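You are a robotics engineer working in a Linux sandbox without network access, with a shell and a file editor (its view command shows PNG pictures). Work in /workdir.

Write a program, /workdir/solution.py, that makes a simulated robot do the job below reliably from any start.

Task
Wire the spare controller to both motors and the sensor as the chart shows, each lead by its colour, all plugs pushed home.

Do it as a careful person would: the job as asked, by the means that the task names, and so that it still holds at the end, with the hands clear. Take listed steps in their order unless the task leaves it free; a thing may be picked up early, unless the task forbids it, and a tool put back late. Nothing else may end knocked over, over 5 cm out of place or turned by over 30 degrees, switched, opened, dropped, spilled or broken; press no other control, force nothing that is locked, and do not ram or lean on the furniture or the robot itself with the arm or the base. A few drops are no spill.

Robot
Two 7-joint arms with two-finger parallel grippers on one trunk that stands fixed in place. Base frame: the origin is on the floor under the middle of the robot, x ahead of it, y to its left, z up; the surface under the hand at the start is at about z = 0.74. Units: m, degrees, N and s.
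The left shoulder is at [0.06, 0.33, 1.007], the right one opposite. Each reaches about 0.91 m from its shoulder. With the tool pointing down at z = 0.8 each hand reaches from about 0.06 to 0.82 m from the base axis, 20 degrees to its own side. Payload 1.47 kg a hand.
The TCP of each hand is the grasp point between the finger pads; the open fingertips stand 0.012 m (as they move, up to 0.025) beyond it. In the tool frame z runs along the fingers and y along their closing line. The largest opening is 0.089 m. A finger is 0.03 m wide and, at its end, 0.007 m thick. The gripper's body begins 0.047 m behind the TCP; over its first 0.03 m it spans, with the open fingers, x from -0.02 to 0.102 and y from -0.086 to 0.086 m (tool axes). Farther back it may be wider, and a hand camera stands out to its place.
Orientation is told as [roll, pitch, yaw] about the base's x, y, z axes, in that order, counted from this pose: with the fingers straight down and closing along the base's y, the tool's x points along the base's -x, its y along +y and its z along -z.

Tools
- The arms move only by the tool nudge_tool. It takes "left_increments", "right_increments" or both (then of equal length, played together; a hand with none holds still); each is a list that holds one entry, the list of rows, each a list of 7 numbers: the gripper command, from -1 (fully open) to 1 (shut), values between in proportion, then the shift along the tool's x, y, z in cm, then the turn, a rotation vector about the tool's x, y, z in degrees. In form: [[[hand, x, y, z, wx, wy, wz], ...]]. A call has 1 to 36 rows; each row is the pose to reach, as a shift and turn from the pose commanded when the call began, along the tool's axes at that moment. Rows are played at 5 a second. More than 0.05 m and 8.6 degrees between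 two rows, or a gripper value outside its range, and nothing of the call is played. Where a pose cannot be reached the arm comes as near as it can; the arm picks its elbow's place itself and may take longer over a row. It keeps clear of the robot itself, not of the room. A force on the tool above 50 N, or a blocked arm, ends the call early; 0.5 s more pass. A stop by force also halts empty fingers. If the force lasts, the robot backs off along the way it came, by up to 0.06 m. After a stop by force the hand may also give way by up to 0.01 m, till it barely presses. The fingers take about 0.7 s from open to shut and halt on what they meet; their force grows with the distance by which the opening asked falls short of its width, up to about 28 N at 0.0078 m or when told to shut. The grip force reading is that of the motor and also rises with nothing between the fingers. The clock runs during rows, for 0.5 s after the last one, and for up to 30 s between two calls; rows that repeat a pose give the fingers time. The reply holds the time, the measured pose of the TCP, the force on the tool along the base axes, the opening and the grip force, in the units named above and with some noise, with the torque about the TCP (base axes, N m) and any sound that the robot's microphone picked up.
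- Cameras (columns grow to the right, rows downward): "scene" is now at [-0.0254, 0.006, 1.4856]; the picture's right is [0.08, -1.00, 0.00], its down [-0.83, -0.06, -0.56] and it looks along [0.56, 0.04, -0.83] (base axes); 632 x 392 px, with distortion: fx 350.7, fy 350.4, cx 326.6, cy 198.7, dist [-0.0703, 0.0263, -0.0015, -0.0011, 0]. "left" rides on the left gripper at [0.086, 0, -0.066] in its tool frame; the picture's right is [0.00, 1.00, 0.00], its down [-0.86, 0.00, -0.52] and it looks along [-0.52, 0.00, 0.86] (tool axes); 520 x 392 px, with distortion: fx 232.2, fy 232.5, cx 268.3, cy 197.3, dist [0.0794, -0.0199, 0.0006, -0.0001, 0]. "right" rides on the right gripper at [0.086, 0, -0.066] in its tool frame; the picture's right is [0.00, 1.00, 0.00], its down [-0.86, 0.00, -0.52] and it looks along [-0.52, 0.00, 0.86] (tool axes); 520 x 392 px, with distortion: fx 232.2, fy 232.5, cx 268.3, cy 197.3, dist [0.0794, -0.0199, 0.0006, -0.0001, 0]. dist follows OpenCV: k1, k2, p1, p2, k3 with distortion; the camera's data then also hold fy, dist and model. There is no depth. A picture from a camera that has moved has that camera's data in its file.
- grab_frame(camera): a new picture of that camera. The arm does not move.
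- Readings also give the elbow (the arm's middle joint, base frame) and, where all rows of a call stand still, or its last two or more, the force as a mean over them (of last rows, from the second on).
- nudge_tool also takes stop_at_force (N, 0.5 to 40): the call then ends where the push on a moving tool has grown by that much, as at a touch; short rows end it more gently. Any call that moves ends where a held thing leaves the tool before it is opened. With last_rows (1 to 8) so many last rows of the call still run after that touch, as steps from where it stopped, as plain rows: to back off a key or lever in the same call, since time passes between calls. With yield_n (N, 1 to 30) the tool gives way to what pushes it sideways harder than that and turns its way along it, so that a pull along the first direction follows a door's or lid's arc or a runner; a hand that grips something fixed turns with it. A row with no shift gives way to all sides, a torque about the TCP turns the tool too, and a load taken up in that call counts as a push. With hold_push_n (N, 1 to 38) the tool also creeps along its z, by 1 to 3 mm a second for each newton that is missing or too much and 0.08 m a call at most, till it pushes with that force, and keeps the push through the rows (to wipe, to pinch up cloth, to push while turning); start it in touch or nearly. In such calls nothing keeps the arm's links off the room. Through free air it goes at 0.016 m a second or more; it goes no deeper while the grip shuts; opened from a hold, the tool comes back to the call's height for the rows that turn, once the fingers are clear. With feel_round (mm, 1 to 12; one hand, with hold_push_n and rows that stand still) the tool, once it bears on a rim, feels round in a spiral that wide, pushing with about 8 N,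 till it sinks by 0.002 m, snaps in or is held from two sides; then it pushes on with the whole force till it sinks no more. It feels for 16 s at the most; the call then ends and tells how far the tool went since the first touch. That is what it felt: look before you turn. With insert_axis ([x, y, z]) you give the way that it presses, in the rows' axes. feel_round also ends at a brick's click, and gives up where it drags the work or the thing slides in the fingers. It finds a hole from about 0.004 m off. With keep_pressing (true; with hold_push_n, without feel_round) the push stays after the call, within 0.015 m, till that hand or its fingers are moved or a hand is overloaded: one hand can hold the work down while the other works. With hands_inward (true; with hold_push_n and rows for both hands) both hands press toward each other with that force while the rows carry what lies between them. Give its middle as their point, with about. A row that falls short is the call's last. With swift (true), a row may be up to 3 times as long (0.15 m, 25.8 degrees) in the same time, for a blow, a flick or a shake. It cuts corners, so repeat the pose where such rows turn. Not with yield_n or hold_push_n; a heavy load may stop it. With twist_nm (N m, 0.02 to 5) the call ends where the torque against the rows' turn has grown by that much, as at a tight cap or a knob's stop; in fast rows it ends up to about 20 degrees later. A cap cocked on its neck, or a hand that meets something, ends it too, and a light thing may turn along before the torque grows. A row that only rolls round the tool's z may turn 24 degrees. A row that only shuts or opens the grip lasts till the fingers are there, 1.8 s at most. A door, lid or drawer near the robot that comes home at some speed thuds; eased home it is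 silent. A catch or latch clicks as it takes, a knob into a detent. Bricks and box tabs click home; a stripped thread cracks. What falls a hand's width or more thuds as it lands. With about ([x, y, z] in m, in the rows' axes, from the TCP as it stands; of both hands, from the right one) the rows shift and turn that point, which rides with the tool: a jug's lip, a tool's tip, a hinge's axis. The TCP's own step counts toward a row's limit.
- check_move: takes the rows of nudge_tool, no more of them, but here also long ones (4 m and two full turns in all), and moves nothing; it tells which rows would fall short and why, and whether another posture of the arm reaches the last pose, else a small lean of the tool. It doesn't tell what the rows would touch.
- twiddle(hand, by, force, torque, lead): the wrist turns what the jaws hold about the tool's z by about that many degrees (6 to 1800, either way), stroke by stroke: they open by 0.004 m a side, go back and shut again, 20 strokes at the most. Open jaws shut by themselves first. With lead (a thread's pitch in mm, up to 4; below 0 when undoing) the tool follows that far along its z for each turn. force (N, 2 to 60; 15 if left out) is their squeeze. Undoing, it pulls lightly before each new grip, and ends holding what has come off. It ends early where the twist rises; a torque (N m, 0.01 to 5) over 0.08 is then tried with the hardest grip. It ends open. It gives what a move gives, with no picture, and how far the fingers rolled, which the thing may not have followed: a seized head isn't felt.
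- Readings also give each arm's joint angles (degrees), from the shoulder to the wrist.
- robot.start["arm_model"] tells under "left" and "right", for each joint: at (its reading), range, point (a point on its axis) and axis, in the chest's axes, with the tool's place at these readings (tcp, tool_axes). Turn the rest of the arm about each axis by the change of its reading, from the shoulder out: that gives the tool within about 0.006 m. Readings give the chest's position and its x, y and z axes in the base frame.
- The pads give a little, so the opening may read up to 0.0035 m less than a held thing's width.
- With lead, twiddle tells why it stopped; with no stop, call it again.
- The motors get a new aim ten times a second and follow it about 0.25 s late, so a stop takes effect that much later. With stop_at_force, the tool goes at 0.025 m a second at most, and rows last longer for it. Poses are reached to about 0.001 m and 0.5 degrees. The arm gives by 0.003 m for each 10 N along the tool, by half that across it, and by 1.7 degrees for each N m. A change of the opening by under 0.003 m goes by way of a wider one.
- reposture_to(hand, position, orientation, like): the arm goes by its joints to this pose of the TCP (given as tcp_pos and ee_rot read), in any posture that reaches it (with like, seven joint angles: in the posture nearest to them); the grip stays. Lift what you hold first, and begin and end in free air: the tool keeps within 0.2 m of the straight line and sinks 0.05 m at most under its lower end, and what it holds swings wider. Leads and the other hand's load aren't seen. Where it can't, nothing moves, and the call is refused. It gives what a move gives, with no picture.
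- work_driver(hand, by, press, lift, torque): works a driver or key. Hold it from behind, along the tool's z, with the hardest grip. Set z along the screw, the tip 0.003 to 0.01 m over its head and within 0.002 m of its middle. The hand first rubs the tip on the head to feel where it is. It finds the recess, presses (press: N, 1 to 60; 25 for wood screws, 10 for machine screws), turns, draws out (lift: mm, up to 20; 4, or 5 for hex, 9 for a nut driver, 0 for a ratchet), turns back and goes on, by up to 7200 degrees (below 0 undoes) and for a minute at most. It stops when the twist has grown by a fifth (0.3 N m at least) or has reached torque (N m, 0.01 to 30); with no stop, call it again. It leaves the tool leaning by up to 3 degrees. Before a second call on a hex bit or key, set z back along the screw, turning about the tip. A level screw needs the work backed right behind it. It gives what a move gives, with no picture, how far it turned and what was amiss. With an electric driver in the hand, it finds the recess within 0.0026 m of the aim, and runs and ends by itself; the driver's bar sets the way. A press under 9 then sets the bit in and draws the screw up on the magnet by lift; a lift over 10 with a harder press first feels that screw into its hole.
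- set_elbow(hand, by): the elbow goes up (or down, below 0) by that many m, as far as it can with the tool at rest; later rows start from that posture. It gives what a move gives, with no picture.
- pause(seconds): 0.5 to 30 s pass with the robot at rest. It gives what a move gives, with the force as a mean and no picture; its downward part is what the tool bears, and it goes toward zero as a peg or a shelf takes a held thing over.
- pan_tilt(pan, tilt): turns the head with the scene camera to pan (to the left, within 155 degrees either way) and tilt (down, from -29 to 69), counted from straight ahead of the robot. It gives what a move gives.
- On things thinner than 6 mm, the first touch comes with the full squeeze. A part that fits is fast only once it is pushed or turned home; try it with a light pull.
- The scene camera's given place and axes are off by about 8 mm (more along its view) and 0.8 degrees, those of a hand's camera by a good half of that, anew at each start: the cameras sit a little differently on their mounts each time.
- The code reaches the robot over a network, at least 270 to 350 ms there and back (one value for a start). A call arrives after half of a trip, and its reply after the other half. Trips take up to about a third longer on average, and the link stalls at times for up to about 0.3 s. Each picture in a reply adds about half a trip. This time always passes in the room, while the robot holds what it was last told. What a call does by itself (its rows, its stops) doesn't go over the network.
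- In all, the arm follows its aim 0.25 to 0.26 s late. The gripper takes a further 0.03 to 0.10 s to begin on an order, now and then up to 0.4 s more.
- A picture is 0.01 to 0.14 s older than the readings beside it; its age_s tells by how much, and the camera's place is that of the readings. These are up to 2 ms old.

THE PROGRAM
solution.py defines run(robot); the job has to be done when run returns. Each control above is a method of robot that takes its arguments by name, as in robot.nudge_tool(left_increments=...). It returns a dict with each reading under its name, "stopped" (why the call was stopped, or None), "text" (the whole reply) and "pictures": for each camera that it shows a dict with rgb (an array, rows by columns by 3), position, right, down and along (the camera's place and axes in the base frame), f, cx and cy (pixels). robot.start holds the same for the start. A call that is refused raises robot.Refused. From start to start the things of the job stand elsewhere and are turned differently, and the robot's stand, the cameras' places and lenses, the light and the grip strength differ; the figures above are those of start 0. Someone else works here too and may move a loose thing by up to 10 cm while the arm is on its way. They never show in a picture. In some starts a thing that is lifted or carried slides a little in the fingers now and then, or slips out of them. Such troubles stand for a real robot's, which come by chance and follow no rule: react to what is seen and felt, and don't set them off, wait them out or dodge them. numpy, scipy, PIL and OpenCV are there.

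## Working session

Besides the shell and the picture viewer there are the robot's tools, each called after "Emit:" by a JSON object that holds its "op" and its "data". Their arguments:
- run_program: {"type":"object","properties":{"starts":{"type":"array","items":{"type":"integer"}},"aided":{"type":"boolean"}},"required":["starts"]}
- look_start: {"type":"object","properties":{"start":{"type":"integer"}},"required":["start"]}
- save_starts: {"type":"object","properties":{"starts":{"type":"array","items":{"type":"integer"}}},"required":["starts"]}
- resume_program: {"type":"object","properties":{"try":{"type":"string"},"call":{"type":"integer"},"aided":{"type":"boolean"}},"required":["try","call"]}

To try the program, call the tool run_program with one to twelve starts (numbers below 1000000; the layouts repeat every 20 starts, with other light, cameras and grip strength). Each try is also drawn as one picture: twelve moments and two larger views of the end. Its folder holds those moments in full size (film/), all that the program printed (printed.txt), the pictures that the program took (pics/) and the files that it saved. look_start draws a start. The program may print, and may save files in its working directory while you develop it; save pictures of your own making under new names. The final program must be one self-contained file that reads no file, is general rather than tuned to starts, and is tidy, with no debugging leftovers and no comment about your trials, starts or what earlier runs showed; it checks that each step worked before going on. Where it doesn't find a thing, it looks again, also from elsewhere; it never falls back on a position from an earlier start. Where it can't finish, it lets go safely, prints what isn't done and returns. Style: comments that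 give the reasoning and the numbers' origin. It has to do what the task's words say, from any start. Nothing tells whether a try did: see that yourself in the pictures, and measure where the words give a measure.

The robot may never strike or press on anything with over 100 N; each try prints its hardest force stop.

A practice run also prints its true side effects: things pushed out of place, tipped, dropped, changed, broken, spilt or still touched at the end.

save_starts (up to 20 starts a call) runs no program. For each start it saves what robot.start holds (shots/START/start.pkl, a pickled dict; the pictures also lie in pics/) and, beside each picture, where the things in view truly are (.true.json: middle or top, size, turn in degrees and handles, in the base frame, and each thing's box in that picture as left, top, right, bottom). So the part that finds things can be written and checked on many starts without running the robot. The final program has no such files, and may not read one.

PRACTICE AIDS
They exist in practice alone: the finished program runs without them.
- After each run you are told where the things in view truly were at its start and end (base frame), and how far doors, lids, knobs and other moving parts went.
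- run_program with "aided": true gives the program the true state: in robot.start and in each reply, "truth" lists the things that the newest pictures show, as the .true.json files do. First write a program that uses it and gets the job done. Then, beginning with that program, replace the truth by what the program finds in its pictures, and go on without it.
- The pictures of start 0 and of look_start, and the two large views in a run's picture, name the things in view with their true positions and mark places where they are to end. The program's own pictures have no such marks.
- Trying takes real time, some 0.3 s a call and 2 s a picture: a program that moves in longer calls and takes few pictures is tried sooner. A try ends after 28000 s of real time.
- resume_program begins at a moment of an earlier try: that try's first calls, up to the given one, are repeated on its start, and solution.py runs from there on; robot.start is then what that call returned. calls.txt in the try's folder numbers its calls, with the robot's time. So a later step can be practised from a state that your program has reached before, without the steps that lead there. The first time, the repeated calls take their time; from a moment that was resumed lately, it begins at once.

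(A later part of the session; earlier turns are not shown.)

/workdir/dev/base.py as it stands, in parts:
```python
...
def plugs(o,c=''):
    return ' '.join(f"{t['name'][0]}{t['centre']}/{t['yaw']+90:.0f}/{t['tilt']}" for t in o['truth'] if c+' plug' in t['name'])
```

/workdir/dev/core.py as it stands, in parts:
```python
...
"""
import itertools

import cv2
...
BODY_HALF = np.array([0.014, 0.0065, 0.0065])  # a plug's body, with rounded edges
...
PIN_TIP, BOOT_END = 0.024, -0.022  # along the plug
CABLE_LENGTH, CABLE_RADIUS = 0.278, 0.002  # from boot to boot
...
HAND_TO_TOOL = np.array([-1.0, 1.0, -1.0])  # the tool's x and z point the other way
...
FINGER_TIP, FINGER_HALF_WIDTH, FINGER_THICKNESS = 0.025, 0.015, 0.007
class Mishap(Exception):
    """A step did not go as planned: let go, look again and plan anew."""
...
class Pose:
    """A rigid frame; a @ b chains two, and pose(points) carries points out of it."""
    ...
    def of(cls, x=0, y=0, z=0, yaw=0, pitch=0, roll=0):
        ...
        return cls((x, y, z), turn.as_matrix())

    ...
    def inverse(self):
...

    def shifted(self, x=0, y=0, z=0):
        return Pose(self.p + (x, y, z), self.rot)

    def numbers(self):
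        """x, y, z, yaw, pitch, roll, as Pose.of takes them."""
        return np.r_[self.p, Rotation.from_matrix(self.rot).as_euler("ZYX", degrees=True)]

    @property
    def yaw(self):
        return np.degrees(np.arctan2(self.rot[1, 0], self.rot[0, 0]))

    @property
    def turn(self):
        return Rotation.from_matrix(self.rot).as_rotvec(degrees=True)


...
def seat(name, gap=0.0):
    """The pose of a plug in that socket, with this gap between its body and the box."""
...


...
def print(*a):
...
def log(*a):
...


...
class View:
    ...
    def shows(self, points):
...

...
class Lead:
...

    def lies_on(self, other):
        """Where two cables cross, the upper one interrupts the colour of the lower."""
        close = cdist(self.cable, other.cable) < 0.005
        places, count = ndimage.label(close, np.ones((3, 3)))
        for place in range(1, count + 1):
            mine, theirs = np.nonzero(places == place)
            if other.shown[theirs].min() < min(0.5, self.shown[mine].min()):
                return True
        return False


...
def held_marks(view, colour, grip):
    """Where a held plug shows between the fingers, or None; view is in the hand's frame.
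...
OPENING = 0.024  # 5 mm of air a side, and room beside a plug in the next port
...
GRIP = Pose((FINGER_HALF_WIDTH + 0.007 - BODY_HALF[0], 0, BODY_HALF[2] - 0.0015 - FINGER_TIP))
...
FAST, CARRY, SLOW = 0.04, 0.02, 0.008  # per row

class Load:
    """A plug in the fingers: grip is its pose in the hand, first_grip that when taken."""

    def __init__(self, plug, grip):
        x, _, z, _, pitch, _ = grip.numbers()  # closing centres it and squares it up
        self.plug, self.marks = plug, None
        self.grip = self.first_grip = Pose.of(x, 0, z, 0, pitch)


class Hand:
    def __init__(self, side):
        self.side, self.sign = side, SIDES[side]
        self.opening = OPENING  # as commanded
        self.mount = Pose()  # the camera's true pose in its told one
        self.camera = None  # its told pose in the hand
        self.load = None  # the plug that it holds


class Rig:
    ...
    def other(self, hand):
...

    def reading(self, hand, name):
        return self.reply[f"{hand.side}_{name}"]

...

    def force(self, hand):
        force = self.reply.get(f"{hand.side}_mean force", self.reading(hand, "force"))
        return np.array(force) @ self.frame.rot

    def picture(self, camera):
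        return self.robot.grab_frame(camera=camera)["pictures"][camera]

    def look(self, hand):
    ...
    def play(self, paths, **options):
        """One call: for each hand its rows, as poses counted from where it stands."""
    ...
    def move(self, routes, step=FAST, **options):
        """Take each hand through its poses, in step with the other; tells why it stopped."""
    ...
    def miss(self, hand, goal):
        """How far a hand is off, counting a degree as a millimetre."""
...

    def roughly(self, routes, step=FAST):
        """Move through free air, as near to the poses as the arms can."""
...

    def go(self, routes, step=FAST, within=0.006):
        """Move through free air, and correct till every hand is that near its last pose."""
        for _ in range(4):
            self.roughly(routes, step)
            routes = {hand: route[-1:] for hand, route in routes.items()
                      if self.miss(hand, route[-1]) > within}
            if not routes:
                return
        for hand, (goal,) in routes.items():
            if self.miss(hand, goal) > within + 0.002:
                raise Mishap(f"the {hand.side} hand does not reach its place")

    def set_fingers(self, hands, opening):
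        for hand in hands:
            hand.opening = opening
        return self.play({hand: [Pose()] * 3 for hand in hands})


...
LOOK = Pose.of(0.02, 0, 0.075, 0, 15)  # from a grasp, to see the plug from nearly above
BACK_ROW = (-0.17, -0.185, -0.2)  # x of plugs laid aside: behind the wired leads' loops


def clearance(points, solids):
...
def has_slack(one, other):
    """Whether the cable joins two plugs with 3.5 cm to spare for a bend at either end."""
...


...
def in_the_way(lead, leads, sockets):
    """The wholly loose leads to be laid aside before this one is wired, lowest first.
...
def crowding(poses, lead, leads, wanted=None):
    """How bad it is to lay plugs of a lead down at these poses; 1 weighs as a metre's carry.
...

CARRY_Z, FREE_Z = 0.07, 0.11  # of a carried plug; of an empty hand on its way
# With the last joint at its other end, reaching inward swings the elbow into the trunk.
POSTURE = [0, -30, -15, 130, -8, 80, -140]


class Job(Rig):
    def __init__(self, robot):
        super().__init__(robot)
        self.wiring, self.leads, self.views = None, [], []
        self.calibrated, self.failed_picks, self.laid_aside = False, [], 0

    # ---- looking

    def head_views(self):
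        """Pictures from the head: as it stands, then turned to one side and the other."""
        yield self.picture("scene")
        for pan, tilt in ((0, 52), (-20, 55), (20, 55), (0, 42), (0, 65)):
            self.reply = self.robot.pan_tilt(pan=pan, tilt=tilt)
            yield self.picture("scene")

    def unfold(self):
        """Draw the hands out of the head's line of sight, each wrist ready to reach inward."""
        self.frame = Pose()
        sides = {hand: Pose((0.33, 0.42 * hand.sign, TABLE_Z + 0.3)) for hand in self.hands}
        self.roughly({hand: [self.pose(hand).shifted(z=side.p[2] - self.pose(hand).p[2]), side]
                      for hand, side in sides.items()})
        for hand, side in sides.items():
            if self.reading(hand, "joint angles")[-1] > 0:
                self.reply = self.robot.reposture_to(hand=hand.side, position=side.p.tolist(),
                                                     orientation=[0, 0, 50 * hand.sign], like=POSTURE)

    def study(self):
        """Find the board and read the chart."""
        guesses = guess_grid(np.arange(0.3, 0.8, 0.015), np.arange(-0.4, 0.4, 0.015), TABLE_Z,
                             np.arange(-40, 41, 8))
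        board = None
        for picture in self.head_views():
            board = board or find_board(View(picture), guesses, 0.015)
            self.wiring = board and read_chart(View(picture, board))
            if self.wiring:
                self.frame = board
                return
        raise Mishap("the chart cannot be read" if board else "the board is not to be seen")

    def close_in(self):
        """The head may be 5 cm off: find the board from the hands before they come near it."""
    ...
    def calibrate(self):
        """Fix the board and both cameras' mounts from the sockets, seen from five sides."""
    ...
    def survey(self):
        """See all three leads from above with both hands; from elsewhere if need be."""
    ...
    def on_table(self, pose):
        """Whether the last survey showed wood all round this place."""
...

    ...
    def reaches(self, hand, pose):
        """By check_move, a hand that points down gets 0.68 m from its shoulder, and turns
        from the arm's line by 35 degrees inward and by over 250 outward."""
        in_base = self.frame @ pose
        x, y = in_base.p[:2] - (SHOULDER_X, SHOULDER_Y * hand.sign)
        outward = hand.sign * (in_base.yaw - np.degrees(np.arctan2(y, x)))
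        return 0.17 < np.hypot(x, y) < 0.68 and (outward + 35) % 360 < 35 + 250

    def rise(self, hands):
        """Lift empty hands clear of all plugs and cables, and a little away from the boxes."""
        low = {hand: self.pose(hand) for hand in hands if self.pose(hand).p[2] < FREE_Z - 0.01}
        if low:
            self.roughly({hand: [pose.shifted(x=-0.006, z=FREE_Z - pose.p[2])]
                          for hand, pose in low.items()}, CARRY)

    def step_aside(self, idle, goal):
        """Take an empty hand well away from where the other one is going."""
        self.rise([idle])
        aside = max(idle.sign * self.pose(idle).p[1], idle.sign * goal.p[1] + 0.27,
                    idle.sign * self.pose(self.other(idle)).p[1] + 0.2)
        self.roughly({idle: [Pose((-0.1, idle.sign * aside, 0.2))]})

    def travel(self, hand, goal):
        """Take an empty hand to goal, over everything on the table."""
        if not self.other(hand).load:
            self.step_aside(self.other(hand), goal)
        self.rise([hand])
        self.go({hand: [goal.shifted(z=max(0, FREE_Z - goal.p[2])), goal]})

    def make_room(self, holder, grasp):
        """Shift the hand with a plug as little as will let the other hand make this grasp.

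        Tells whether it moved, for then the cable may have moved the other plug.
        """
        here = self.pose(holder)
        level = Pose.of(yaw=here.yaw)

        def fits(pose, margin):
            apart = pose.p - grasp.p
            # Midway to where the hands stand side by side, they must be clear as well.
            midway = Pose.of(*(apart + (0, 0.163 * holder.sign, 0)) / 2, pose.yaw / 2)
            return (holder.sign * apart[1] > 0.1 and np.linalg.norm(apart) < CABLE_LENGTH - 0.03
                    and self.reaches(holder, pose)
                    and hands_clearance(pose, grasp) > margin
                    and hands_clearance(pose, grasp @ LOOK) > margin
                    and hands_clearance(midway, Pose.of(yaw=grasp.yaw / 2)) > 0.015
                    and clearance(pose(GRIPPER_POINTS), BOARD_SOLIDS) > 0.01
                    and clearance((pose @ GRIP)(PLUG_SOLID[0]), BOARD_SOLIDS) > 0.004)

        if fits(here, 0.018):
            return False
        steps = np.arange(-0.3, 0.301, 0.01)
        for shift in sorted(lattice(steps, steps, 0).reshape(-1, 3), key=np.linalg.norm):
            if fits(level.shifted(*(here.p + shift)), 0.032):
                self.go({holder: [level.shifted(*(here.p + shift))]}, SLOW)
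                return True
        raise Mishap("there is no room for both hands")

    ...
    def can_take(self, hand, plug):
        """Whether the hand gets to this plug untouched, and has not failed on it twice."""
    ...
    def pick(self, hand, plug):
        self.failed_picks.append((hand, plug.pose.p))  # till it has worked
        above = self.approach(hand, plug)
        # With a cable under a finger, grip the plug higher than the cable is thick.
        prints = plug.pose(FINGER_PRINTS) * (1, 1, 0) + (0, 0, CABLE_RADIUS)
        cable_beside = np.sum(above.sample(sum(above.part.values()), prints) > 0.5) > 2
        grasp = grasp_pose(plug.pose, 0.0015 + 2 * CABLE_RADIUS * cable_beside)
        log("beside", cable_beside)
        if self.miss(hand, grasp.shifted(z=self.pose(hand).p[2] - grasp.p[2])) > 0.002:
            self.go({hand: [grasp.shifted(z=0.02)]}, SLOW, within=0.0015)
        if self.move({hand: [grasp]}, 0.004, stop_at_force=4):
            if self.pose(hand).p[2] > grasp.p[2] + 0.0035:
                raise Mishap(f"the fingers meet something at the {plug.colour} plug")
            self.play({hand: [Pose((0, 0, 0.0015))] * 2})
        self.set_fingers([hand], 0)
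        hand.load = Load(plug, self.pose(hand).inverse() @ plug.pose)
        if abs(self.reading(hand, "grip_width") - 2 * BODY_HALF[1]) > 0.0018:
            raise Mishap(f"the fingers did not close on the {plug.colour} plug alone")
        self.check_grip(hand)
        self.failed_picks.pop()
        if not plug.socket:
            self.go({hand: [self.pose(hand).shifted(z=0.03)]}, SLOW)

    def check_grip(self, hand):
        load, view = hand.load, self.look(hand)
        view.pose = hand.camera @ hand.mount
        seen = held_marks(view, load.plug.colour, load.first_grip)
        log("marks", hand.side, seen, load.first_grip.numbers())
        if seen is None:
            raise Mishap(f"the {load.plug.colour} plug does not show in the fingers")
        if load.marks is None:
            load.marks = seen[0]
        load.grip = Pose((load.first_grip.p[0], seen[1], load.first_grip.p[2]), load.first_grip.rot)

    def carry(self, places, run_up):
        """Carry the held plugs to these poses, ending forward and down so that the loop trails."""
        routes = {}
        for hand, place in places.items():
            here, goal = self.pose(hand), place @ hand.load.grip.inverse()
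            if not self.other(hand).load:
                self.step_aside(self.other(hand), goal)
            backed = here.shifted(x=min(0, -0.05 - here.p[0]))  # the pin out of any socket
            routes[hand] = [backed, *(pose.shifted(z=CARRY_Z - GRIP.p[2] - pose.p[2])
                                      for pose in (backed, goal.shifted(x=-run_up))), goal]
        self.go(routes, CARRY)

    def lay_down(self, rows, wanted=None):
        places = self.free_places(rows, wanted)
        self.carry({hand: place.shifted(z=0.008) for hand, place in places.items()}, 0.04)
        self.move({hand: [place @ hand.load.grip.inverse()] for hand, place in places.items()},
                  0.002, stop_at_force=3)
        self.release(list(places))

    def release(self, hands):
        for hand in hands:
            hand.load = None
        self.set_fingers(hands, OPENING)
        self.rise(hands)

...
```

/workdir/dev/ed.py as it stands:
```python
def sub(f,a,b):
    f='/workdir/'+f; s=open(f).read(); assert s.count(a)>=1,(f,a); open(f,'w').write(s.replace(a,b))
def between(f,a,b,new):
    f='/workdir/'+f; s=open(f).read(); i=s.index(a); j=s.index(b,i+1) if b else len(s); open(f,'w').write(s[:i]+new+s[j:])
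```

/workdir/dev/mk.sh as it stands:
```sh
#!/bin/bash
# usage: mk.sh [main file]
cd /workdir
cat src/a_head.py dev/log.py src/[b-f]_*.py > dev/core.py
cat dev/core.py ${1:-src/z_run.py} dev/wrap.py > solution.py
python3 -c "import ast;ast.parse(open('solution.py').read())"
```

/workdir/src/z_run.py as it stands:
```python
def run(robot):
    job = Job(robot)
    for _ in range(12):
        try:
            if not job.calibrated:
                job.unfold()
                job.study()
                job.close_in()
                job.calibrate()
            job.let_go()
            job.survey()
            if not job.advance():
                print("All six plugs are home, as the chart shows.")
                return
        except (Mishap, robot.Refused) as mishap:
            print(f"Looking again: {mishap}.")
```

View /workdir/runs/010_start27/film.png

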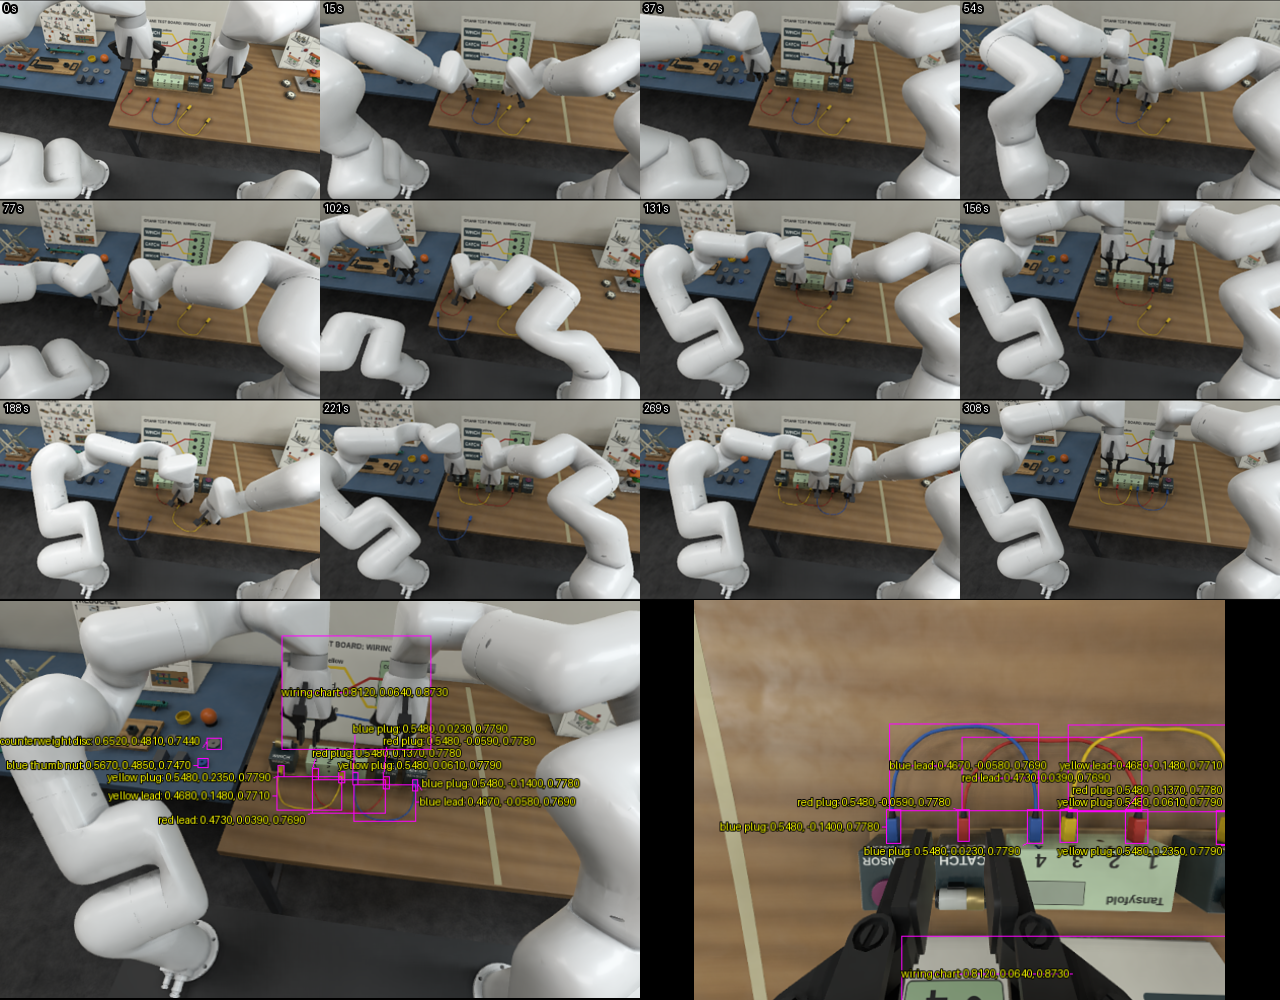

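```bash
cd /workdir; cp -r src src_v1; python3 - <<'E'
import sys; sys.path.insert(0,'dev')
from ed import *
F='src/f_job.py'
between(F,'CARRY_Z, FREE_Z','    # ---- looking','''CARRY_Z, FREE_Z = 0.07, 0.11  # of a carried plug; of an empty hand on its way
# The left hand's resting place in the base frame (x, y, z, yaw), and the joint angles there
# with the elbow swung 40 degrees outward, by the arm's model.  From that posture the whole
# work space is reached without a joint coming to its end.  The right arm mirrors it.
REST = np.array([0.45, 0.45, 1.08, 30])
REST_JOINTS = [-120, 34, 122, 111, -28, 89, -142]


class Job(Rig):
    def __init__(self, robot):
        super().__init__(robot)
        self.wiring, self.leads, self.views, self.calibrated = None, [], [], False
        self.failed_picks = []  # (hand, where the plug lay)
        self.proven = collections.Counter()  # by socket: how often its plug was felt to be home
        self.laid_aside = 0

''')
between(F,'    def unfold(self):','    def study(self):','''    def rest(self):
        """Draw the hands clear of the work and the head's sight, and undo the elbows' drift."""
        places = {hand: REST * (1, hand.sign, 1, hand.sign) for hand in self.hands}
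        goals = {hand: self.frame.inverse() @ Pose.of(*place) for hand, place in places.items()}
        self.roughly({hand: [self.pose(hand).at_height(goal.p[2]), goal]
                      for hand, goal in goals.items()})
        for hand, (x, y, z, yaw) in places.items():
            if abs(np.subtract(self.reading(hand, "joint angles"), REST_JOINTS)).max() > 15:
                with contextlib.suppress(self.robot.Refused):  # most places are reached anyhow
                    self.reply = self.robot.reposture_to(hand=hand.side, position=[x, y, z],
                                                         orientation=[0, 0, yaw], like=REST_JOINTS)

''')
between(F,'    def step_aside(self','    def make_room(self','''    def step_aside(self, idle, goal):
        """Take an empty hand well away from where the other one is going."""
        self.rise([idle])
        aside = max(idle.sign * self.pose(idle).p[1], idle.sign * goal.p[1] + 0.27,
                    idle.sign * self.pose(self.other(idle)).p[1] + 0.2)
        if aside > idle.sign * self.pose(idle).p[1]:
            self.roughly({idle: [Pose.of(-0.08, idle.sign * aside, 0.2, 20 * idle.sign)]})

    def travel(self, hand, goal):
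        """Take an empty hand to goal, over everything on the table."""
        if not self.other(hand).load:
            self.step_aside(self.other(hand), goal)
        self.rise([hand])
        height = np.clip(self.pose(hand).p[2], FREE_Z, 0.2)  # from its rest it passes the motors
        self.go({hand: [goal.at_height(height), goal]})

''')
sub(F,'return 0.17 < np.hypot','return 0.19 < np.hypot')
sub(F,'pose.shifted(x=-0.006, z=FREE_Z - pose.p[2])','pose.shifted(x=-0.006).at_height(FREE_Z)')
sub(F,'grasp.shifted(z=self.pose(hand).p[2] - grasp.p[2])','grasp.at_height(self.pose(hand).p[2])')
between(F,'        if abs(self.reading(hand, "grip_width") - 2 * BODY_HALF[1]) > 0.0018:',None,'''        self.check_grip(hand)
        self.failed_picks.pop()
        if plug.socket:
            self.draw_out(hand)
        else:
            self.go({hand: [self.pose(hand).shifted(z=0.03)]}, SLOW)

    def check_grip(self, hand):
        """The plug alone must be in the fingers, and lie there as it did when it was taken."""
        load = hand.load
        if abs(self.reading(hand, "grip_width") - 2 * BODY_HALF[1]) > 0.0018:
            raise Mishap(f"the fingers do not hold the {load.plug.colour} plug squarely")
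        view = self.look(hand)
        view.pose = hand.camera @ hand.mount
        seen = held_marks(view, load.plug.colour, load.grip)
        log("marks", hand.side, seen, load.grip.numbers())
        if seen is None:
            raise Mishap(f"the {load.plug.colour} plug does not show in the fingers")
        marks, load.grip.p[1] = seen
        if load.marks is None:
            load.marks = marks
        if np.median(abs(marks - load.marks)) > 0.014:  # 1.8 mm at the camera's distance
            raise Mishap(f"the {load.plug.colour} plug has slid in the fingers")

    def draw_out(self, hand):
        """Pull the held plug straight back till its pin is clear of the boxes."""
        too_near = self.held(hand).p[0] + PIN_TIP + 0.006
        if too_near > 0:
            self.roughly({hand: [self.pose(hand).shifted(x=-too_near)]}, 0.003)
        hand.load.plug.socket = None

    def carry(self, places, run_up=0.04):
        """Carry the held plugs to these poses, ending forward and down so that the loop trails."""
        routes = {}
        for hand, place in places.items():
            here, goal = self.pose(hand), place @ hand.load.grip.inverse()
            if not self.other(hand).load:
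                self.step_aside(self.other(hand), goal)
            backed = here.shifted(x=min(0, -0.05 - here.p[0]))
            routes[hand] = [backed, *(pose.at_height(CARRY_Z - GRIP.p[2])
                                      for pose in (backed, goal.shifted(x=-run_up))), goal]
        self.go(routes, CARRY)

    def lay_down(self, rows=ANY_ROW, wanted=None):
        """Lay the held plugs on a free part of the table, pins toward the board."""
        places = self.free_places(rows, wanted)
        self.carry({hand: place.shifted(z=0.008) for hand, place in places.items()})
        self.lower()

    def lower(self):
        """Lower the held plugs till they touch, and let them go."""
        self.move({hand: [self.pose(hand).shifted(z=BODY_HALF[2] - self.held(hand).p[2])]
                   for hand in self.loaded}, 0.002, stop_at_force=3)
        self.release(self.loaded)

    def release(self, hands):
        for hand in hands:
            hand.load.plug.pose, hand.load = self.held(hand), None
        self.set_fingers(hands, OPENING)
        self.rise(hands)

    def is_home(self, hand, socket):
        """Whether the plug that was just pushed in is home.

        Two of three signs must agree: the contact's snap, the hand's place and the boot's
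        place in the picture.  Then it must bear a pull of 3 N, a third of what frees it.
        """
        snapped = "snap" in self.reply.get("heard", "")
        felt_gap = seat(socket).p[0] - self.held(hand).p[0]
        seen_gap = boot_gap(self.look(hand), hand.load.plug.colour, socket)
        log("gap", socket, felt_gap, seen_gap, snapped)
        if sum((snapped, abs(felt_gap) < 0.0015, abs(seen_gap) < 0.0025)) < 2:
            return False
        self.play({hand: [Pose()] * 5}, yield_n=1)  # lets the push die away
        if not self.play({hand: stroke(-0.0042, 14)}, stop_at_force=3):
            return False
        return bool(self.play({hand: stroke(0.012, 12)}, stop_at_force=12))

    def plug_in(self, hand, socket):
        """Feel the held plug into its socket and push it home; if need be higher or lower."""
        load = hand.load
        axis = (load.grip.rot[:, 0] * HAND_TO_TOOL).tolist()
        for height, push in ((0, 15), (0.002, 20), (-0.002, 20)):
            self.go({hand: [seat(socket, 0.014).shifted(z=height) @ load.grip.inverse()]},
                    SLOW, within=0.001)
            self.play({hand: [Pose()] * 10}, hold_push_n=push, feel_round=4, insert_axis=axis)
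            if self.is_home(hand, socket):
                load.plug.socket = socket
                self.proven[socket] += 1
                self.release([hand])
                return
            self.draw_out(hand)
        self.proven[socket] = 0
        raise Mishap(f"the {load.plug.colour} plug does not go home in {socket}")

    # ---- handling a lead

    def free_places(self, rows, wanted):
        """The best poses on the table, at one of these x, for the plugs in the hands."""
        held = {hand: hand.load.plug for hand in self.loaded}
        lead = next(lead for lead in self.leads if set(lead.plugs) & set(held.values()))
        mates = [plug for plug in lead.plugs if plug not in held.values()]
        origin = np.mean([self.held(hand).p for hand in held], 0)

        def suits(hand, place):
            # A plug laid across its mate would wind the cable into a loop.
            return (self.reaches(hand, place) and self.reaches(hand, place.shifted(x=-0.05))
                    and all(np.sign(origin[1] - mate.pose.p[1]) * (place.p - mate.pose.p)[1] > 0.08
                            and has_slack(place, mate.pose) for mate in mates)
                    and self.on_table(place))

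        options = []
        for x, y, span in itertools.product(rows, np.arange(-0.4, 0.25, 0.01),
                                            (0,) if mates else (0.17, 0.2)):
            places = {hand: Pose((x, y + hand.sign * span / 2, BODY_HALF[2])) for hand in held}
            if all(suits(hand, place) for hand, place in places.items()):
                cost = crowding(list(places.values()), lead, self.leads, wanted)
                options.append((cost + np.hypot(x - origin[0], y - origin[1]) + span, places))
        if not options:
            raise Mishap("there is no free place on the table")
        log("place", min(option[0] for option in options))
        return min(options, key=lambda option: option[0])[1]

    def let_go(self):
        """Lay down whatever is still held: on a free place if that works, else where it is."""
        done = [hand for hand in self.loaded if self.reading(hand, "grip_width") < 0.002
                or self.pose(hand).p[2] < FINGER_TIP + 0.012]
        if done:
            self.release(done)
        for hand in self.loaded:
            self.draw_out(hand)
        if self.loaded:
            try:
                self.lay_down()
            except Mishap:
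                self.move({hand: [self.pose(hand).shifted(x=-0.02)] for hand in self.loaded}, SLOW)
                self.lower()
        self.rise(self.hands)

    def grips(self, lead):
        """(hand, plug, socket) for the lead's plugs that are to be taken now, in that order.

        Both if both are loose, else one; None if the hands cannot get at them.
        """
        sockets = self.wiring[lead.colour]
        if len(lead.loose) == 2:
            both = list(zip(self.hands, lead.plugs, sockets))
            # The hand that reaches across goes first, and then makes room toward its own side.
            middle = self.frame((lead.plugs[0].pose.p + lead.plugs[1].pose.p) / 2)
            options = [both if middle[1] < 0 else both[::-1]]
        else:
            plug = self.unfinished(lead)[0]
            socket = plug.socket or next(name for name in sockets if name != lead.mate(plug).socket)
            hands = self.hands if socket == sockets[0] else self.hands[::-1]
            options = [[(hand, plug, socket)] for hand in hands if self.reaches(hand, seat(socket))]
        return next((option for option in options
                     if all(self.can_take(hand, plug) for hand, plug, _ in option)), None)

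    def wire(self, grips):
        self.carry({hand: seat(socket, 0.022) for hand, _, socket in grips})
        for hand, _, _ in grips:
            self.check_grip(hand)
        for hand, _, socket in grips:
            self.plug_in(hand, socket)

    def dislodge(self, lead):
        """Shift a lead that cannot be taken as it lies; False if no hand gets at either plug.

        A plug that only the wrong hand gets at is laid down straight by that hand.  One
        that neither gets at is drawn out of its place by the cable.
        """
        takers = {plug: [hand for hand in self.hands[::own.sign] if self.can_take(hand, plug)]
                  for own, plug in zip(self.hands, lead.plugs)}
        awkward = min(self.unfinished(lead),
                      key=lambda plug: self.hands[lead.plugs.index(plug)] in takers[plug])
        plug = awkward if takers[awkward] or awkward.socket else lead.mate(awkward)
        if not takers[plug]:
            return False
        hand = takers[plug][0]
        self.pick(hand, plug)
        if plug is not awkward:
            away = np.sign(plug.pose.p[1] - awkward.pose.p[1])
            ends = [Pose((-0.13, awkward.pose.p[1] + away * distance, 0.03))
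                    for distance in np.arange(CABLE_LENGTH + 0.05, 0, -0.02)]
            end = next((end for end in ends if self.reaches(hand, end)), self.held(hand))
            self.carry({hand: end}, run_up=0)
            awkward.pose = end.shifted(y=-away * (CABLE_LENGTH - 0.05))  # about where it trails
        self.lay_down()
        return True

    def unfinished(self, lead):
        """The lead's plugs that are not known to be home.

        From above, a gap shows to about 2 mm.  A plug that seems to stand out farther is
        put in once more; after that, the nearer look and the feel of it count.
        """
        return [plug for plug in lead.plugs if not plug.socket or self.proven[plug.socket]
                < (2 if seat(plug.socket).p[0] - plug.pose.p[0] > 0.002 else 1)]

    def advance(self):
        """Take the next step that the survey calls for; False if none is needed or possible."""
        blockers = {lead: in_the_way(lead, self.leads, self.wiring[lead.colour]) if lead.loose
                    else [] for lead in self.leads if self.unfinished(lead)}
        log("STATE", {lead.colour: [other.colour for other in blockers[lead]] for lead in blockers})
        for wanted in sorted(blockers, key=lambda lead: (len(blockers[lead]), len(lead.loose))):
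            # Three leads need two moves aside; far more would mean going round in a circle.
            topmost_first = sorted(blockers[wanted] if self.laid_aside < 6 else [],
                                   key=lambda lower: sum(lead.lies_on(lower) for lead in blockers))
            for lead in [*topmost_first, wanted]:
                grips = self.grips(lead)
                for hand, plug, _ in grips or []:
                    self.pick(hand, plug)
                if grips and lead is wanted:
                    self.wire(grips)
                elif grips:
                    self.lay_down(BACK_ROW, wanted)
                    self.laid_aside += 1
                if grips or self.dislodge(lead):
                    return True
        return False
''')
sub('src/a_head.py','import itertools\n','import collections\nimport contextlib\nimport itertools\n')
sub('src/a_head.py','''    def numbers(self):''','''    def at_height(self, z):
        return self.shifted(z=z - self.p[2])

    def numbers(self):''')
sub('src/c_leads.py','''    def lies_on(self, other):
        """Where two cables cross, the upper one interrupts the colour of the lower."""
''','''    def mate(self, plug):
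        return self.plugs[1 - self.plugs.index(plug)]

    def lies_on(self, other):
        """Where two cables cross, the upper one interrupts the colour of the lower."""
''')
s=open('src/c_leads.py').read().rstrip('\n')+'''


def boot_gap(view, colour, socket):
    """How far a held plug stands out of its socket, from where the end of its boot shows."""
    seen = held_marks(view, colour, seat(socket))
    if seen is None:
        return np.inf
    end = seat(socket)((BOOT_END + 0.0013, 0, CABLE_RADIUS))  # the cable's colour bleeds into it
    return end[0] - view.pose.p[0] - (end[2] - view.pose.p[2]) / np.tan(seen[0][2])


'''
open('src/c_leads.py','w').write(s)
D='src/d_rig.py'
between(D,'class Load:','class Hand:','''def stroke(x, rows):
    """Even rows that take a hand that far along its x."""
    return [Pose((x * (i + 1) / rows, 0, 0)) for i in range(rows)]


class Load:
    """A plug in the fingers: grip is its pose in the hand, marks how it showed at first."""

    def __init__(self, plug, grip):
        x, _, z, _, pitch, _ = grip.numbers()  # closing centres it and squares it up
        self.plug, self.grip, self.marks = plug, Pose.of(x, 0, z, 0, pitch), None


''')
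sub(D,'''    def reading(self, hand, name):''','''    @property
    def loaded(self):
        return [hand for hand in self.hands if hand.load]

    def reading(self, hand, name):''')
between(D,'    def force(self, hand):','    def picture(self','''    def held(self, hand):
        """The pose of the plug in that hand."""
        return self.pose(hand) @ hand.load.grip

''')
between(D,'        for _ in range(4):\n            self.roughly','    def set_fingers','''        for _ in range(4):
            self.roughly(routes, step)
            routes = {hand: route[-1:] for hand, route in routes.items()
                      if self.miss(hand, route[-1]) > within}
            if not routes or "out of reach" in self.reply["text"]:
                break
        for hand, (goal,) in routes.items():
            if self.miss(hand, goal) > within + 0.002:
                raise Mishap(f"the {hand.side} hand does not reach its place")

''')
sub('src/e_plan.py',"BACK_ROW = (-0.17, -0.185, -0.2)  # x of plugs laid aside: behind the wired leads' loops\n","BACK_ROW = (-0.17, -0.185, -0.2)  # x of plugs laid aside: behind the wired leads' loops\nANY_ROW = np.arange(-0.05, -0.2, -0.02)\n")
open('src/z_run.py','w').write('''

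def run(robot):
    job, undone = Job(robot), "nothing is wired"
    for _ in range(ROUNDS):
        try:
            job.let_go()
            job.rest()
            if not job.calibrated:
                job.study()
                job.close_in()
                job.calibrate()
            job.survey()
            if not job.advance():
                break
        except (Mishap, robot.Refused) as mishap:
            print(f"Looking again: {mishap}.")
    for step in (job.let_go, job.rest):
        with contextlib.suppress(Mishap, robot.Refused):
            step()
    print(job.report())
''')
s=open(F).read()+'''
    def report(self):
        if not self.leads:
            return "Not done: no lead is wired."
        missing = [f"the {lead.colour} lead is not home in {socket}" for lead in self.leads
                   for socket in self.wiring[lead.colour] if socket not in
                   [plug.socket for plug in lead.plugs if plug not in self.unfinished(lead)]]
        return f"Not done: {'; '.join(missing)}." if missing else "All six plugs are home."
'''
open(F,'w').write(s)
sub('src/z_run.py','job, undone = Job(robot), "nothing is wired"','job = Job(robot)')
sub('src/z_run.py','range(ROUNDS):','range(20):  # six rounds do as a rule; the rest are for mishaps')
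E
bash dev/mk.sh; python3 -m pyflakes dev/core.py 2>/dev/null | head; grep -n "lies_on\|in_the_way" dev/core.py
```

```text
420:    def lies_on(self, other):
828:def in_the_way(lead, leads, sockets):
836:    blocking = [other for other in movable if other is not lead and (other.lies_on(lead) or any(
839:        blocking += [other for other in movable if other not in blocking and other.lies_on(lower)]
1309:        blockers = {lead: in_the_way(lead, self.leads, self.wiring[lead.colour]) if lead.loose
1315:                                   key=lambda lower: sum(lead.lies_on(lower) for lead in blockers))
```

```bash
cd /workdir; python3 - <<'E'
import sys; sys.path.insert(0,'dev')
from ed import *
F='src/f_job.py'
sub(F,'''        height = np.clip(self.pose(hand).p[2], FREE_Z, 0.2)  # from its rest it passes the motors
        self.go({hand: [goal.at_height(height), goal]})
''','''        self.go({hand: [goal.at_height(max(FREE_Z, goal.p[2])), goal]})
''')
sub(F,'''        for hand, _, _ in grips:
            self.check_grip(hand)
''','')
sub(F,'''        load = hand.load
        axis =''','''        self.check_grip(hand)
        load = hand.load
        axis =''')
between(F,'''        for hand in self.loaded:
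            self.draw_out(hand)
''','    def grips(self','''        try:
            for hand in self.loaded:
                self.draw_out(hand)
            if self.loaded:
                self.lay_down()
        except Mishap:
            self.move({hand: [self.pose(hand).shifted(x=-0.02)] for hand in self.loaded}, SLOW)
            self.lower()
        self.rise(self.hands)

''')
between(F,'    def wire(self, grips):','    def dislodge(','''    def handle(self, lead, in_favour_of=None):
        """Wire a lead, or lay it aside in favour of another; False if it cannot be moved."""
        grips = self.grips(lead)
        if not grips:
            return self.dislodge(lead)
        for hand, plug, _ in grips:
            self.pick(hand, plug)
        if in_favour_of:
            self.lay_down(BACK_ROW, in_favour_of)
            self.laid_aside += 1
        else:
            self.carry({hand: seat(socket, 0.022) for hand, _, socket in grips})
            for hand, _, socket in grips:
                self.plug_in(hand, socket)
        return True

''')
between(F,'            for lead in [*topmost_first, wanted]:','    def report','''            if any(self.handle(lead, wanted) for lead in topmost_first) or self.handle(wanted):
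                return True
        return False

''')
E
bash dev/mk.sh
```

```text
(no output)
```

Emit:
{"op": "run_program", "data": {"starts": [37,38,39,42,43,46,54,55]}}

```text
start 37: the program ran to its end; ended at 359 s after 182 calls; force stops 0; side effects: none; picture: runs/011_start37/film.png
truly, at the start (base frame, m): yellow lead middle [0.309, -0.197, 0.743]; yellow plug middle [0.397, -0.139, 0.746], turned -92.0 degrees; yellow plug middle [0.394, -0.259, 0.746], turned -91.0 degrees; red lead middle [0.281, 0.228, 0.743]; red plug middle [0.385, 0.242, 0.746], turned -117.0 degrees; red plug middle [0.33, 0.135, 0.746], turned -117.0 degrees; blue lead middle [0.297, -0.031, 0.743]; blue plug middle [0.345, 0.062, 0.746], turned -62.0 degrees; blue plug middle [0.401, -0.044, 0.746], turned -62.0 degrees
truly, at the end (base frame, m): yellow lead middle [0.368, 0.098, 0.771]; yellow plug middle [0.448, 0.185, 0.779], turned -90.0 degrees; yellow plug middle [0.448, 0.011, 0.779], turned -90.0 degrees; red lead middle [0.372, -0.003, 0.768]; red plug middle [0.448, 0.087, 0.779], turned -90.0 degrees; red plug middle [0.448, -0.109, 0.778], turned -94.0 degrees; blue lead middle [0.367, -0.108, 0.768]; blue plug middle [0.448, -0.027, 0.778], turned -90.0 degrees; blue plug middle [0.448, -0.19, 0.778], turned -90.0 degrees; ballast block middle [0.462, 0.5, 0.755], turned -93.0 degrees; blue thumb nut middle [0.467, 0.435, 0.747], turned -90.0 degrees; ballast block middle [0.462, 0.565, 0.755], turned -86.0 degrees; counterweight disc middle [0.552, 0.431, 0.744], turned -90.0 degrees; counterweight disc middle [0.552, 0.503, 0.744], turned -90.0 degrees; contest ball middle [0.647, 0.475, 0.77], turned 90.0 degrees; counterweight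 disc middle [0.552, 0.575, 0.744], turned -90.0 degrees
All six plugs are home.
real time 393

start 38: the program ran to its end; ended at 357 s after 182 calls; force stops 0; side effects: none; picture: runs/011_start38/film.png
truly, at the start (base frame, m): yellow lead middle [0.321, -0.234, 0.743]; yellow plug middle [0.382, -0.148, 0.746], turned -70.0 degrees; yellow plug middle [0.423, -0.26, 0.746], turned -70.0 degrees; red lead middle [0.34, 0.16, 0.743]; red plug middle [0.435, 0.205, 0.746], turned -100.0 degrees; red plug middle [0.415, 0.086, 0.746], turned -100.0 degrees; blue lead middle [0.334, -0.063, 0.743]; blue plug middle [0.391, 0.025, 0.746], turned -68.0 degrees; blue plug middle [0.437, -0.087, 0.746], turned -68.0 degrees
truly, at the end (base frame, m): yellow lead middle [0.418, 0.048, 0.771]; yellow plug middle [0.498, 0.135, 0.779], turned -90.0 degrees; yellow plug middle [0.498, -0.039, 0.779], turned -90.0 degrees; red lead middle [0.423, -0.061, 0.77]; red plug middle [0.498, 0.037, 0.779], turned -90.0 degrees; red plug middle [0.498, -0.16, 0.778], turned -90.0 degrees; blue lead middle [0.417, -0.158, 0.771]; blue plug middle [0.498, -0.077, 0.779], turned -90.0 degrees; blue plug middle [0.498, -0.24, 0.779], turned -90.0 degrees; ballast block middle [0.512, 0.45, 0.755], turned -93.0 degrees; ballast block middle [0.512, 0.515, 0.755], turned -86.0 degrees; blue thumb nut middle [0.517, 0.385, 0.747], turned -90.0 degrees; counterweight disc middle [0.602, 0.453, 0.744], turned -90.0 degrees; counterweight disc middle [0.602, 0.381, 0.744], turned -90.0 degrees; counterweight disc middle [0.602, 0.525, 0.744], turned -90.0 degrees; contest ball middle [0.697, 0.425, 0.77], turned 90.0 degrees
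All six plugs are home.
real time 380

start 39: the program ran to its end; ended at 356 s after 184 calls; force stops 0; side effects: none; picture: runs/011_start39/film.png
truly, at the start (base frame, m): yellow lead middle [0.414, -0.194, 0.743]; yellow plug middle [0.494, -0.125, 0.746], turned -84.0 degrees; yellow plug middle [0.506, -0.245, 0.746], turned -84.0 degrees; red lead middle [0.347, 0.177, 0.743]; red plug middle [0.451, 0.197, 0.746], turned -114.0 degrees; red plug middle [0.402, 0.087, 0.746], turned -114.0 degrees; blue lead middle [0.406, -0.021, 0.743]; blue plug middle [0.489, 0.044, 0.746], turned -87.0 degrees; blue plug middle [0.496, -0.076, 0.746], turned -87.0 degrees; blue thumb nut middle [0.567, 0.435, 0.747], turned -90.0 degrees; wiring chart middle [0.821, -0.001, 0.873], turned -104.0 degrees
truly, at the end (base frame, m): yellow lead middle [0.468, 0.098, 0.77]; yellow plug middle [0.548, 0.185, 0.779], turned -90.0 degrees; yellow plug middle [0.548, 0.011, 0.779], turned -90.0 degrees; red lead middle [0.473, -0.007, 0.765]; red plug middle [0.548, 0.087, 0.778], turned -90.0 degrees; red plug middle [0.548, -0.109, 0.778], turned -93.0 degrees; blue lead middle [0.467, -0.108, 0.769]; blue plug middle [0.548, -0.027, 0.779], turned -90.0 degrees; blue plug middle [0.548, -0.19, 0.779], turned -90.0 degrees; ballast block middle [0.562, 0.5, 0.755], turned -93.0 degrees; blue thumb nut middle [0.567, 0.435, 0.747], turned -90.0 degrees; ballast block middle [0.562, 0.565, 0.755], turned -86.0 degrees; counterweight disc middle [0.652, 0.431, 0.744], turned -90.0 degrees; counterweight disc middle [0.652, 0.503, 0.744], turned -90.0 degrees; counterweight disc middle [0.652, 0.575, 0.744], turned -90.0 degrees; contest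 ball middle [0.747, 0.475, 0.77], turned 90.0 degrees
All six plugs are home.
real time 425

start 42: the program ran to its end; ended at 343 s after 186 calls; force stops 0; side effects: none; picture: runs/011_start42/film.png
truly, at the start (base frame, m): yellow lead middle [0.367, -0.159, 0.743]; yellow plug middle [0.453, -0.1, 0.746], turned -90.0 degrees; yellow plug middle [0.453, -0.22, 0.746], turned -90.0 degrees; red lead middle [0.412, 0.19, 0.743]; red plug middle [0.508, 0.232, 0.746], turned -101.0 degrees; red plug middle [0.485, 0.114, 0.746], turned -101.0 degrees; blue lead middle [0.388, 0.022, 0.743]; blue plug middle [0.486, 0.061, 0.746], turned -103.0 degrees; blue plug middle [0.459, -0.056, 0.746], turned -103.0 degrees
truly, at the end (base frame, m): yellow lead middle [0.468, 0.098, 0.771]; yellow plug middle [0.548, 0.185, 0.779], turned -90.0 degrees; yellow plug middle [0.548, 0.011, 0.779], turned -90.0 degrees; red lead middle [0.473, -0.011, 0.77]; red plug middle [0.548, 0.087, 0.779], turned -89.0 degrees; red plug middle [0.548, -0.11, 0.779], turned -90.0 degrees; blue lead middle [0.467, -0.108, 0.771]; blue plug middle [0.548, -0.027, 0.779], turned -90.0 degrees; blue plug middle [0.548, -0.19, 0.779], turned -90.0 degrees; ballast block middle [0.562, 0.5, 0.755], turned -93.0 degrees; blue thumb nut middle [0.567, 0.435, 0.747], turned -90.0 degrees; ballast block middle [0.562, 0.565, 0.755], turned -86.0 degrees; counterweight disc middle [0.652, 0.431, 0.744], turned -90.0 degrees; counterweight disc middle [0.652, 0.503, 0.744], turned -90.0 degrees; counterweight disc middle [0.652, 0.575, 0.744], turned -90.0 degrees; contest ball middle [0.747, 0.475, 0.77], turned 90.0 degrees
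All six plugs are home.
real time 407

start 43: the program ran to its end; ended at 1036 s after 487 calls; force stops 0; side effects: none; picture: runs/011_start43/film.png
truly, at the start (base frame, m): yellow lead middle [0.311, -0.181, 0.743]; yellow plug middle [0.374, -0.096, 0.746], turned -71.0 degrees; yellow plug middle [0.412, -0.21, 0.746], turned -71.0 degrees; red lead middle [0.261, 0.134, 0.743]; red plug middle [0.322, 0.22, 0.746], turned -70.0 degrees; red plug middle [0.363, 0.108, 0.746], turned -70.0 degrees; blue lead middle [0.289, -0.005, 0.743]; blue plug middle [0.371, 0.061, 0.746], turned -86.0 degrees; blue plug middle [0.38, -0.058, 0.746], turned -86.0 degrees; wiring chart middle [0.748, 0.034, 0.873], turned -108.0 degrees; blue thumb nut middle [0.467, 0.435, 0.747], turned -90.0 degrees; counterweight disc middle [0.552, 0.431, 0.744], turned -90.0 degrees
truly, at the end (base frame, m): yellow lead middle [0.209, -0.187, 0.743]; yellow plug middle [0.292, -0.096, 0.746], turned -68.0 degrees; yellow plug middle [0.292, -0.26, 0.746], turned -93.0 degrees; red lead middle [0.373, -0.011, 0.772]; red plug middle [0.448, 0.087, 0.779], turned -90.0 degrees; red plug middle [0.448, -0.11, 0.779], turned -90.0 degrees; blue lead middle [0.367, -0.108, 0.768]; blue plug middle [0.448, -0.027, 0.779], turned -90.0 degrees; blue plug middle [0.448, -0.19, 0.779], turned -90.0 degrees; ballast block middle [0.462, 0.5, 0.755], turned -93.0 degrees; blue thumb nut middle [0.467, 0.435, 0.747], turned -90.0 degrees; ballast block middle [0.462, 0.565, 0.755], turned -86.0 degrees; counterweight disc middle [0.552, 0.431, 0.744], turned -90.0 degrees; counterweight disc middle [0.552, 0.503, 0.744], turned -90.0 degrees; contest ball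 middle [0.647, 0.475, 0.77], turned 90.0 degrees; counterweight disc middle [0.552, 0.575, 0.744], turned -90.0 degrees
Looking again: the fingers do not hold the yellow plug squarely.
Looking again: the fingers do not hold the yellow plug squarely.
Looking again: the right hand cannot get at the yellow plug.
Not done: the yellow lead is not home in WINCH; the yellow lead is not home in port 3.
real time 853

start 46: the program ran to its end; ended at 337 s after 176 calls; force stops 0; side effects: none; picture: runs/011_start46/film.png
truly, at the start (base frame, m): yellow lead middle [0.344, -0.189, 0.743]; yellow plug middle [0.447, -0.169, 0.746], turned -114.0 degrees; yellow plug middle [0.398, -0.279, 0.746], turned -114.0 degrees; red lead middle [0.355, 0.082, 0.743]; red plug middle [0.407, 0.174, 0.746], turned -64.0 degrees; red plug middle [0.46, 0.066, 0.746], turned -64.0 degrees; blue lead middle [0.329, -0.056, 0.743]; blue plug middle [0.424, -0.01, 0.746], turned -99.0 degrees; blue plug middle [0.405, -0.129, 0.746], turned -99.0 degrees; wiring chart middle [0.751, -0.157, 0.873], turned -104.0 degrees; blue thumb nut middle [0.517, 0.385, 0.747], turned -90.0 degrees; counterweight disc middle [0.602, 0.381, 0.744], turned -90.0 degrees
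truly, at the end (base frame, m): yellow lead middle [0.418, 0.048, 0.772]; yellow plug middle [0.498, 0.135, 0.779], turned -90.0 degrees; yellow plug middle [0.498, -0.039, 0.779], turned -90.0 degrees; red lead middle [0.423, -0.061, 0.772]; red plug middle [0.498, 0.037, 0.779], turned -90.0 degrees; red plug middle [0.498, -0.16, 0.778], turned -90.0 degrees; blue lead middle [0.417, -0.158, 0.768]; blue plug middle [0.498, -0.077, 0.779], turned -90.0 degrees; blue plug middle [0.498, -0.24, 0.778], turned -90.0 degrees; ballast block middle [0.512, 0.45, 0.755], turned -93.0 degrees; ballast block middle [0.512, 0.515, 0.755], turned -86.0 degrees; blue thumb nut middle [0.517, 0.385, 0.747], turned -90.0 degrees; counterweight disc middle [0.602, 0.453, 0.744], turned -90.0 degrees; counterweight disc middle [0.602, 0.381, 0.744], turned -90.0 degrees; counterweight disc middle [0.602, 0.525, 0.744], turned -90.0 degrees; contest ball middle [0.697, 0.425, 0.77], turned 90.0 degrees
All six plugs are home.
real time 371

start 54: the program ran to its end; ended at 350 s after 190 calls; force stops 0; side effects: none; picture: runs/011_start54/film.png
truly, at the start (base frame, m): yellow lead middle [0.312, -0.183, 0.743]; yellow plug middle [0.381, -0.104, 0.746], turned -76.0 degrees; yellow plug middle [0.41, -0.221, 0.746], turned -76.0 degrees; red lead middle [0.249, 0.114, 0.743]; red plug middle [0.296, 0.208, 0.746], turned -61.0 degrees; red plug middle [0.354, 0.103, 0.746], turned -61.0 degrees; blue lead middle [0.314, -0.008, 0.743]; blue plug middle [0.4, 0.053, 0.746], turned -89.0 degrees; blue plug middle [0.402, -0.067, 0.746], turned -89.0 degrees; wiring chart middle [0.709, -0.01, 0.873], turned -83.0 degrees; blue thumb nut middle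 [0.467, 0.435, 0.747], turned -90.0 degrees; counterweight disc middle [0.552, 0.431, 0.744], turned -90.0 degrees
truly, at the end (base frame, m): yellow lead middle [0.368, 0.098, 0.772]; yellow plug middle [0.448, 0.185, 0.779], turned -90.0 degrees; yellow plug middle [0.448, 0.011, 0.779], turned -90.0 degrees; red lead middle [0.373, -0.011, 0.77]; red plug middle [0.448, 0.087, 0.778], turned -90.0 degrees; red plug middle [0.448, -0.11, 0.778], turned -90.0 degrees; blue lead middle [0.367, -0.108, 0.767]; blue plug middle [0.448, -0.027, 0.778], turned -90.0 degrees; blue plug middle [0.448, -0.19, 0.778], turned -90.0 degrees; ballast block middle [0.462, 0.5, 0.755], turned -93.0 degrees; blue thumb nut middle [0.467, 0.435, 0.747], turned -90.0 degrees; ballast block middle [0.462, 0.565, 0.755], turned -86.0 degrees; counterweight disc middle [0.552, 0.431, 0.744], turned -90.0 degrees; counterweight disc middle [0.552, 0.503, 0.744], turned -90.0 degrees; contest ball middle [0.647, 0.475, 0.77], turned 90.0 degrees; counterweight disc middle [0.552, 0.575, 0.744], turned -90.0 degrees
All six plugs are home.
real time 377

start 55: the program ran to its end; ended at 343 s after 180 calls; force stops 0; side effects: none; picture: runs/011_start55/film.png
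truly, at the start (base frame, m): yellow lead middle [0.328, -0.159, 0.744]; yellow plug middle [0.376, -0.065, 0.747], turned -62.0 degrees; yellow plug middle [0.432, -0.171, 0.746], turned -62.0 degrees; red lead middle [0.38, 0.161, 0.743]; red plug middle [0.47, 0.215, 0.746], turned -94.0 degrees; red plug middle [0.462, 0.095, 0.746], turned -94.0 degrees; blue lead middle [0.346, -0.041, 0.743]; blue plug middle [0.44, 0.006, 0.746], turned -98.0 degrees; blue plug middle [0.423, -0.112, 0.746], turned -98.0 degrees; blue thumb nut middle [0.517, 0.385, 0.747], turned -90.0 degrees; counterweight disc middle [0.602, 0.381, 0.744], turned -90.0 degrees; ballast block middle [0.512, 0.45, 0.755], turned -93.0 degrees; wiring chart middle [0.778, 0.009, 0.873], turned -81.0 degrees; counterweight disc middle [0.602, 0.453, 0.744], turned -90.0 degrees
truly, at the end (base frame, m): yellow lead middle [0.418, 0.048, 0.772]; yellow plug middle [0.498, 0.135, 0.779], turned -90.0 degrees; yellow plug middle [0.498, -0.039, 0.779], turned -90.0 degrees; red lead middle [0.423, -0.061, 0.772]; red plug middle [0.498, 0.037, 0.779], turned -90.0 degrees; red plug middle [0.498, -0.16, 0.779], turned -90.0 degrees; blue lead middle [0.417, -0.158, 0.768]; blue plug middle [0.498, -0.077, 0.779], turned -90.0 degrees; blue plug middle [0.498, -0.24, 0.778], turned -90.0 degrees; ballast block middle [0.512, 0.45, 0.755], turned -93.0 degrees; ballast block middle [0.512, 0.515, 0.755], turned -86.0 degrees; blue thumb nut middle [0.517, 0.385, 0.747], turned -90.0 degrees; counterweight disc middle [0.602, 0.453, 0.744], turned -90.0 degrees; counterweight disc middle [0.602, 0.381, 0.744], turned -90.0 degrees; counterweight disc middle [0.602, 0.525, 0.744], turned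 -90.0 degrees; contest ball middle [0.697, 0.425, 0.77], turned 90.0 degrees
All six plugs are home.
real time 409
```

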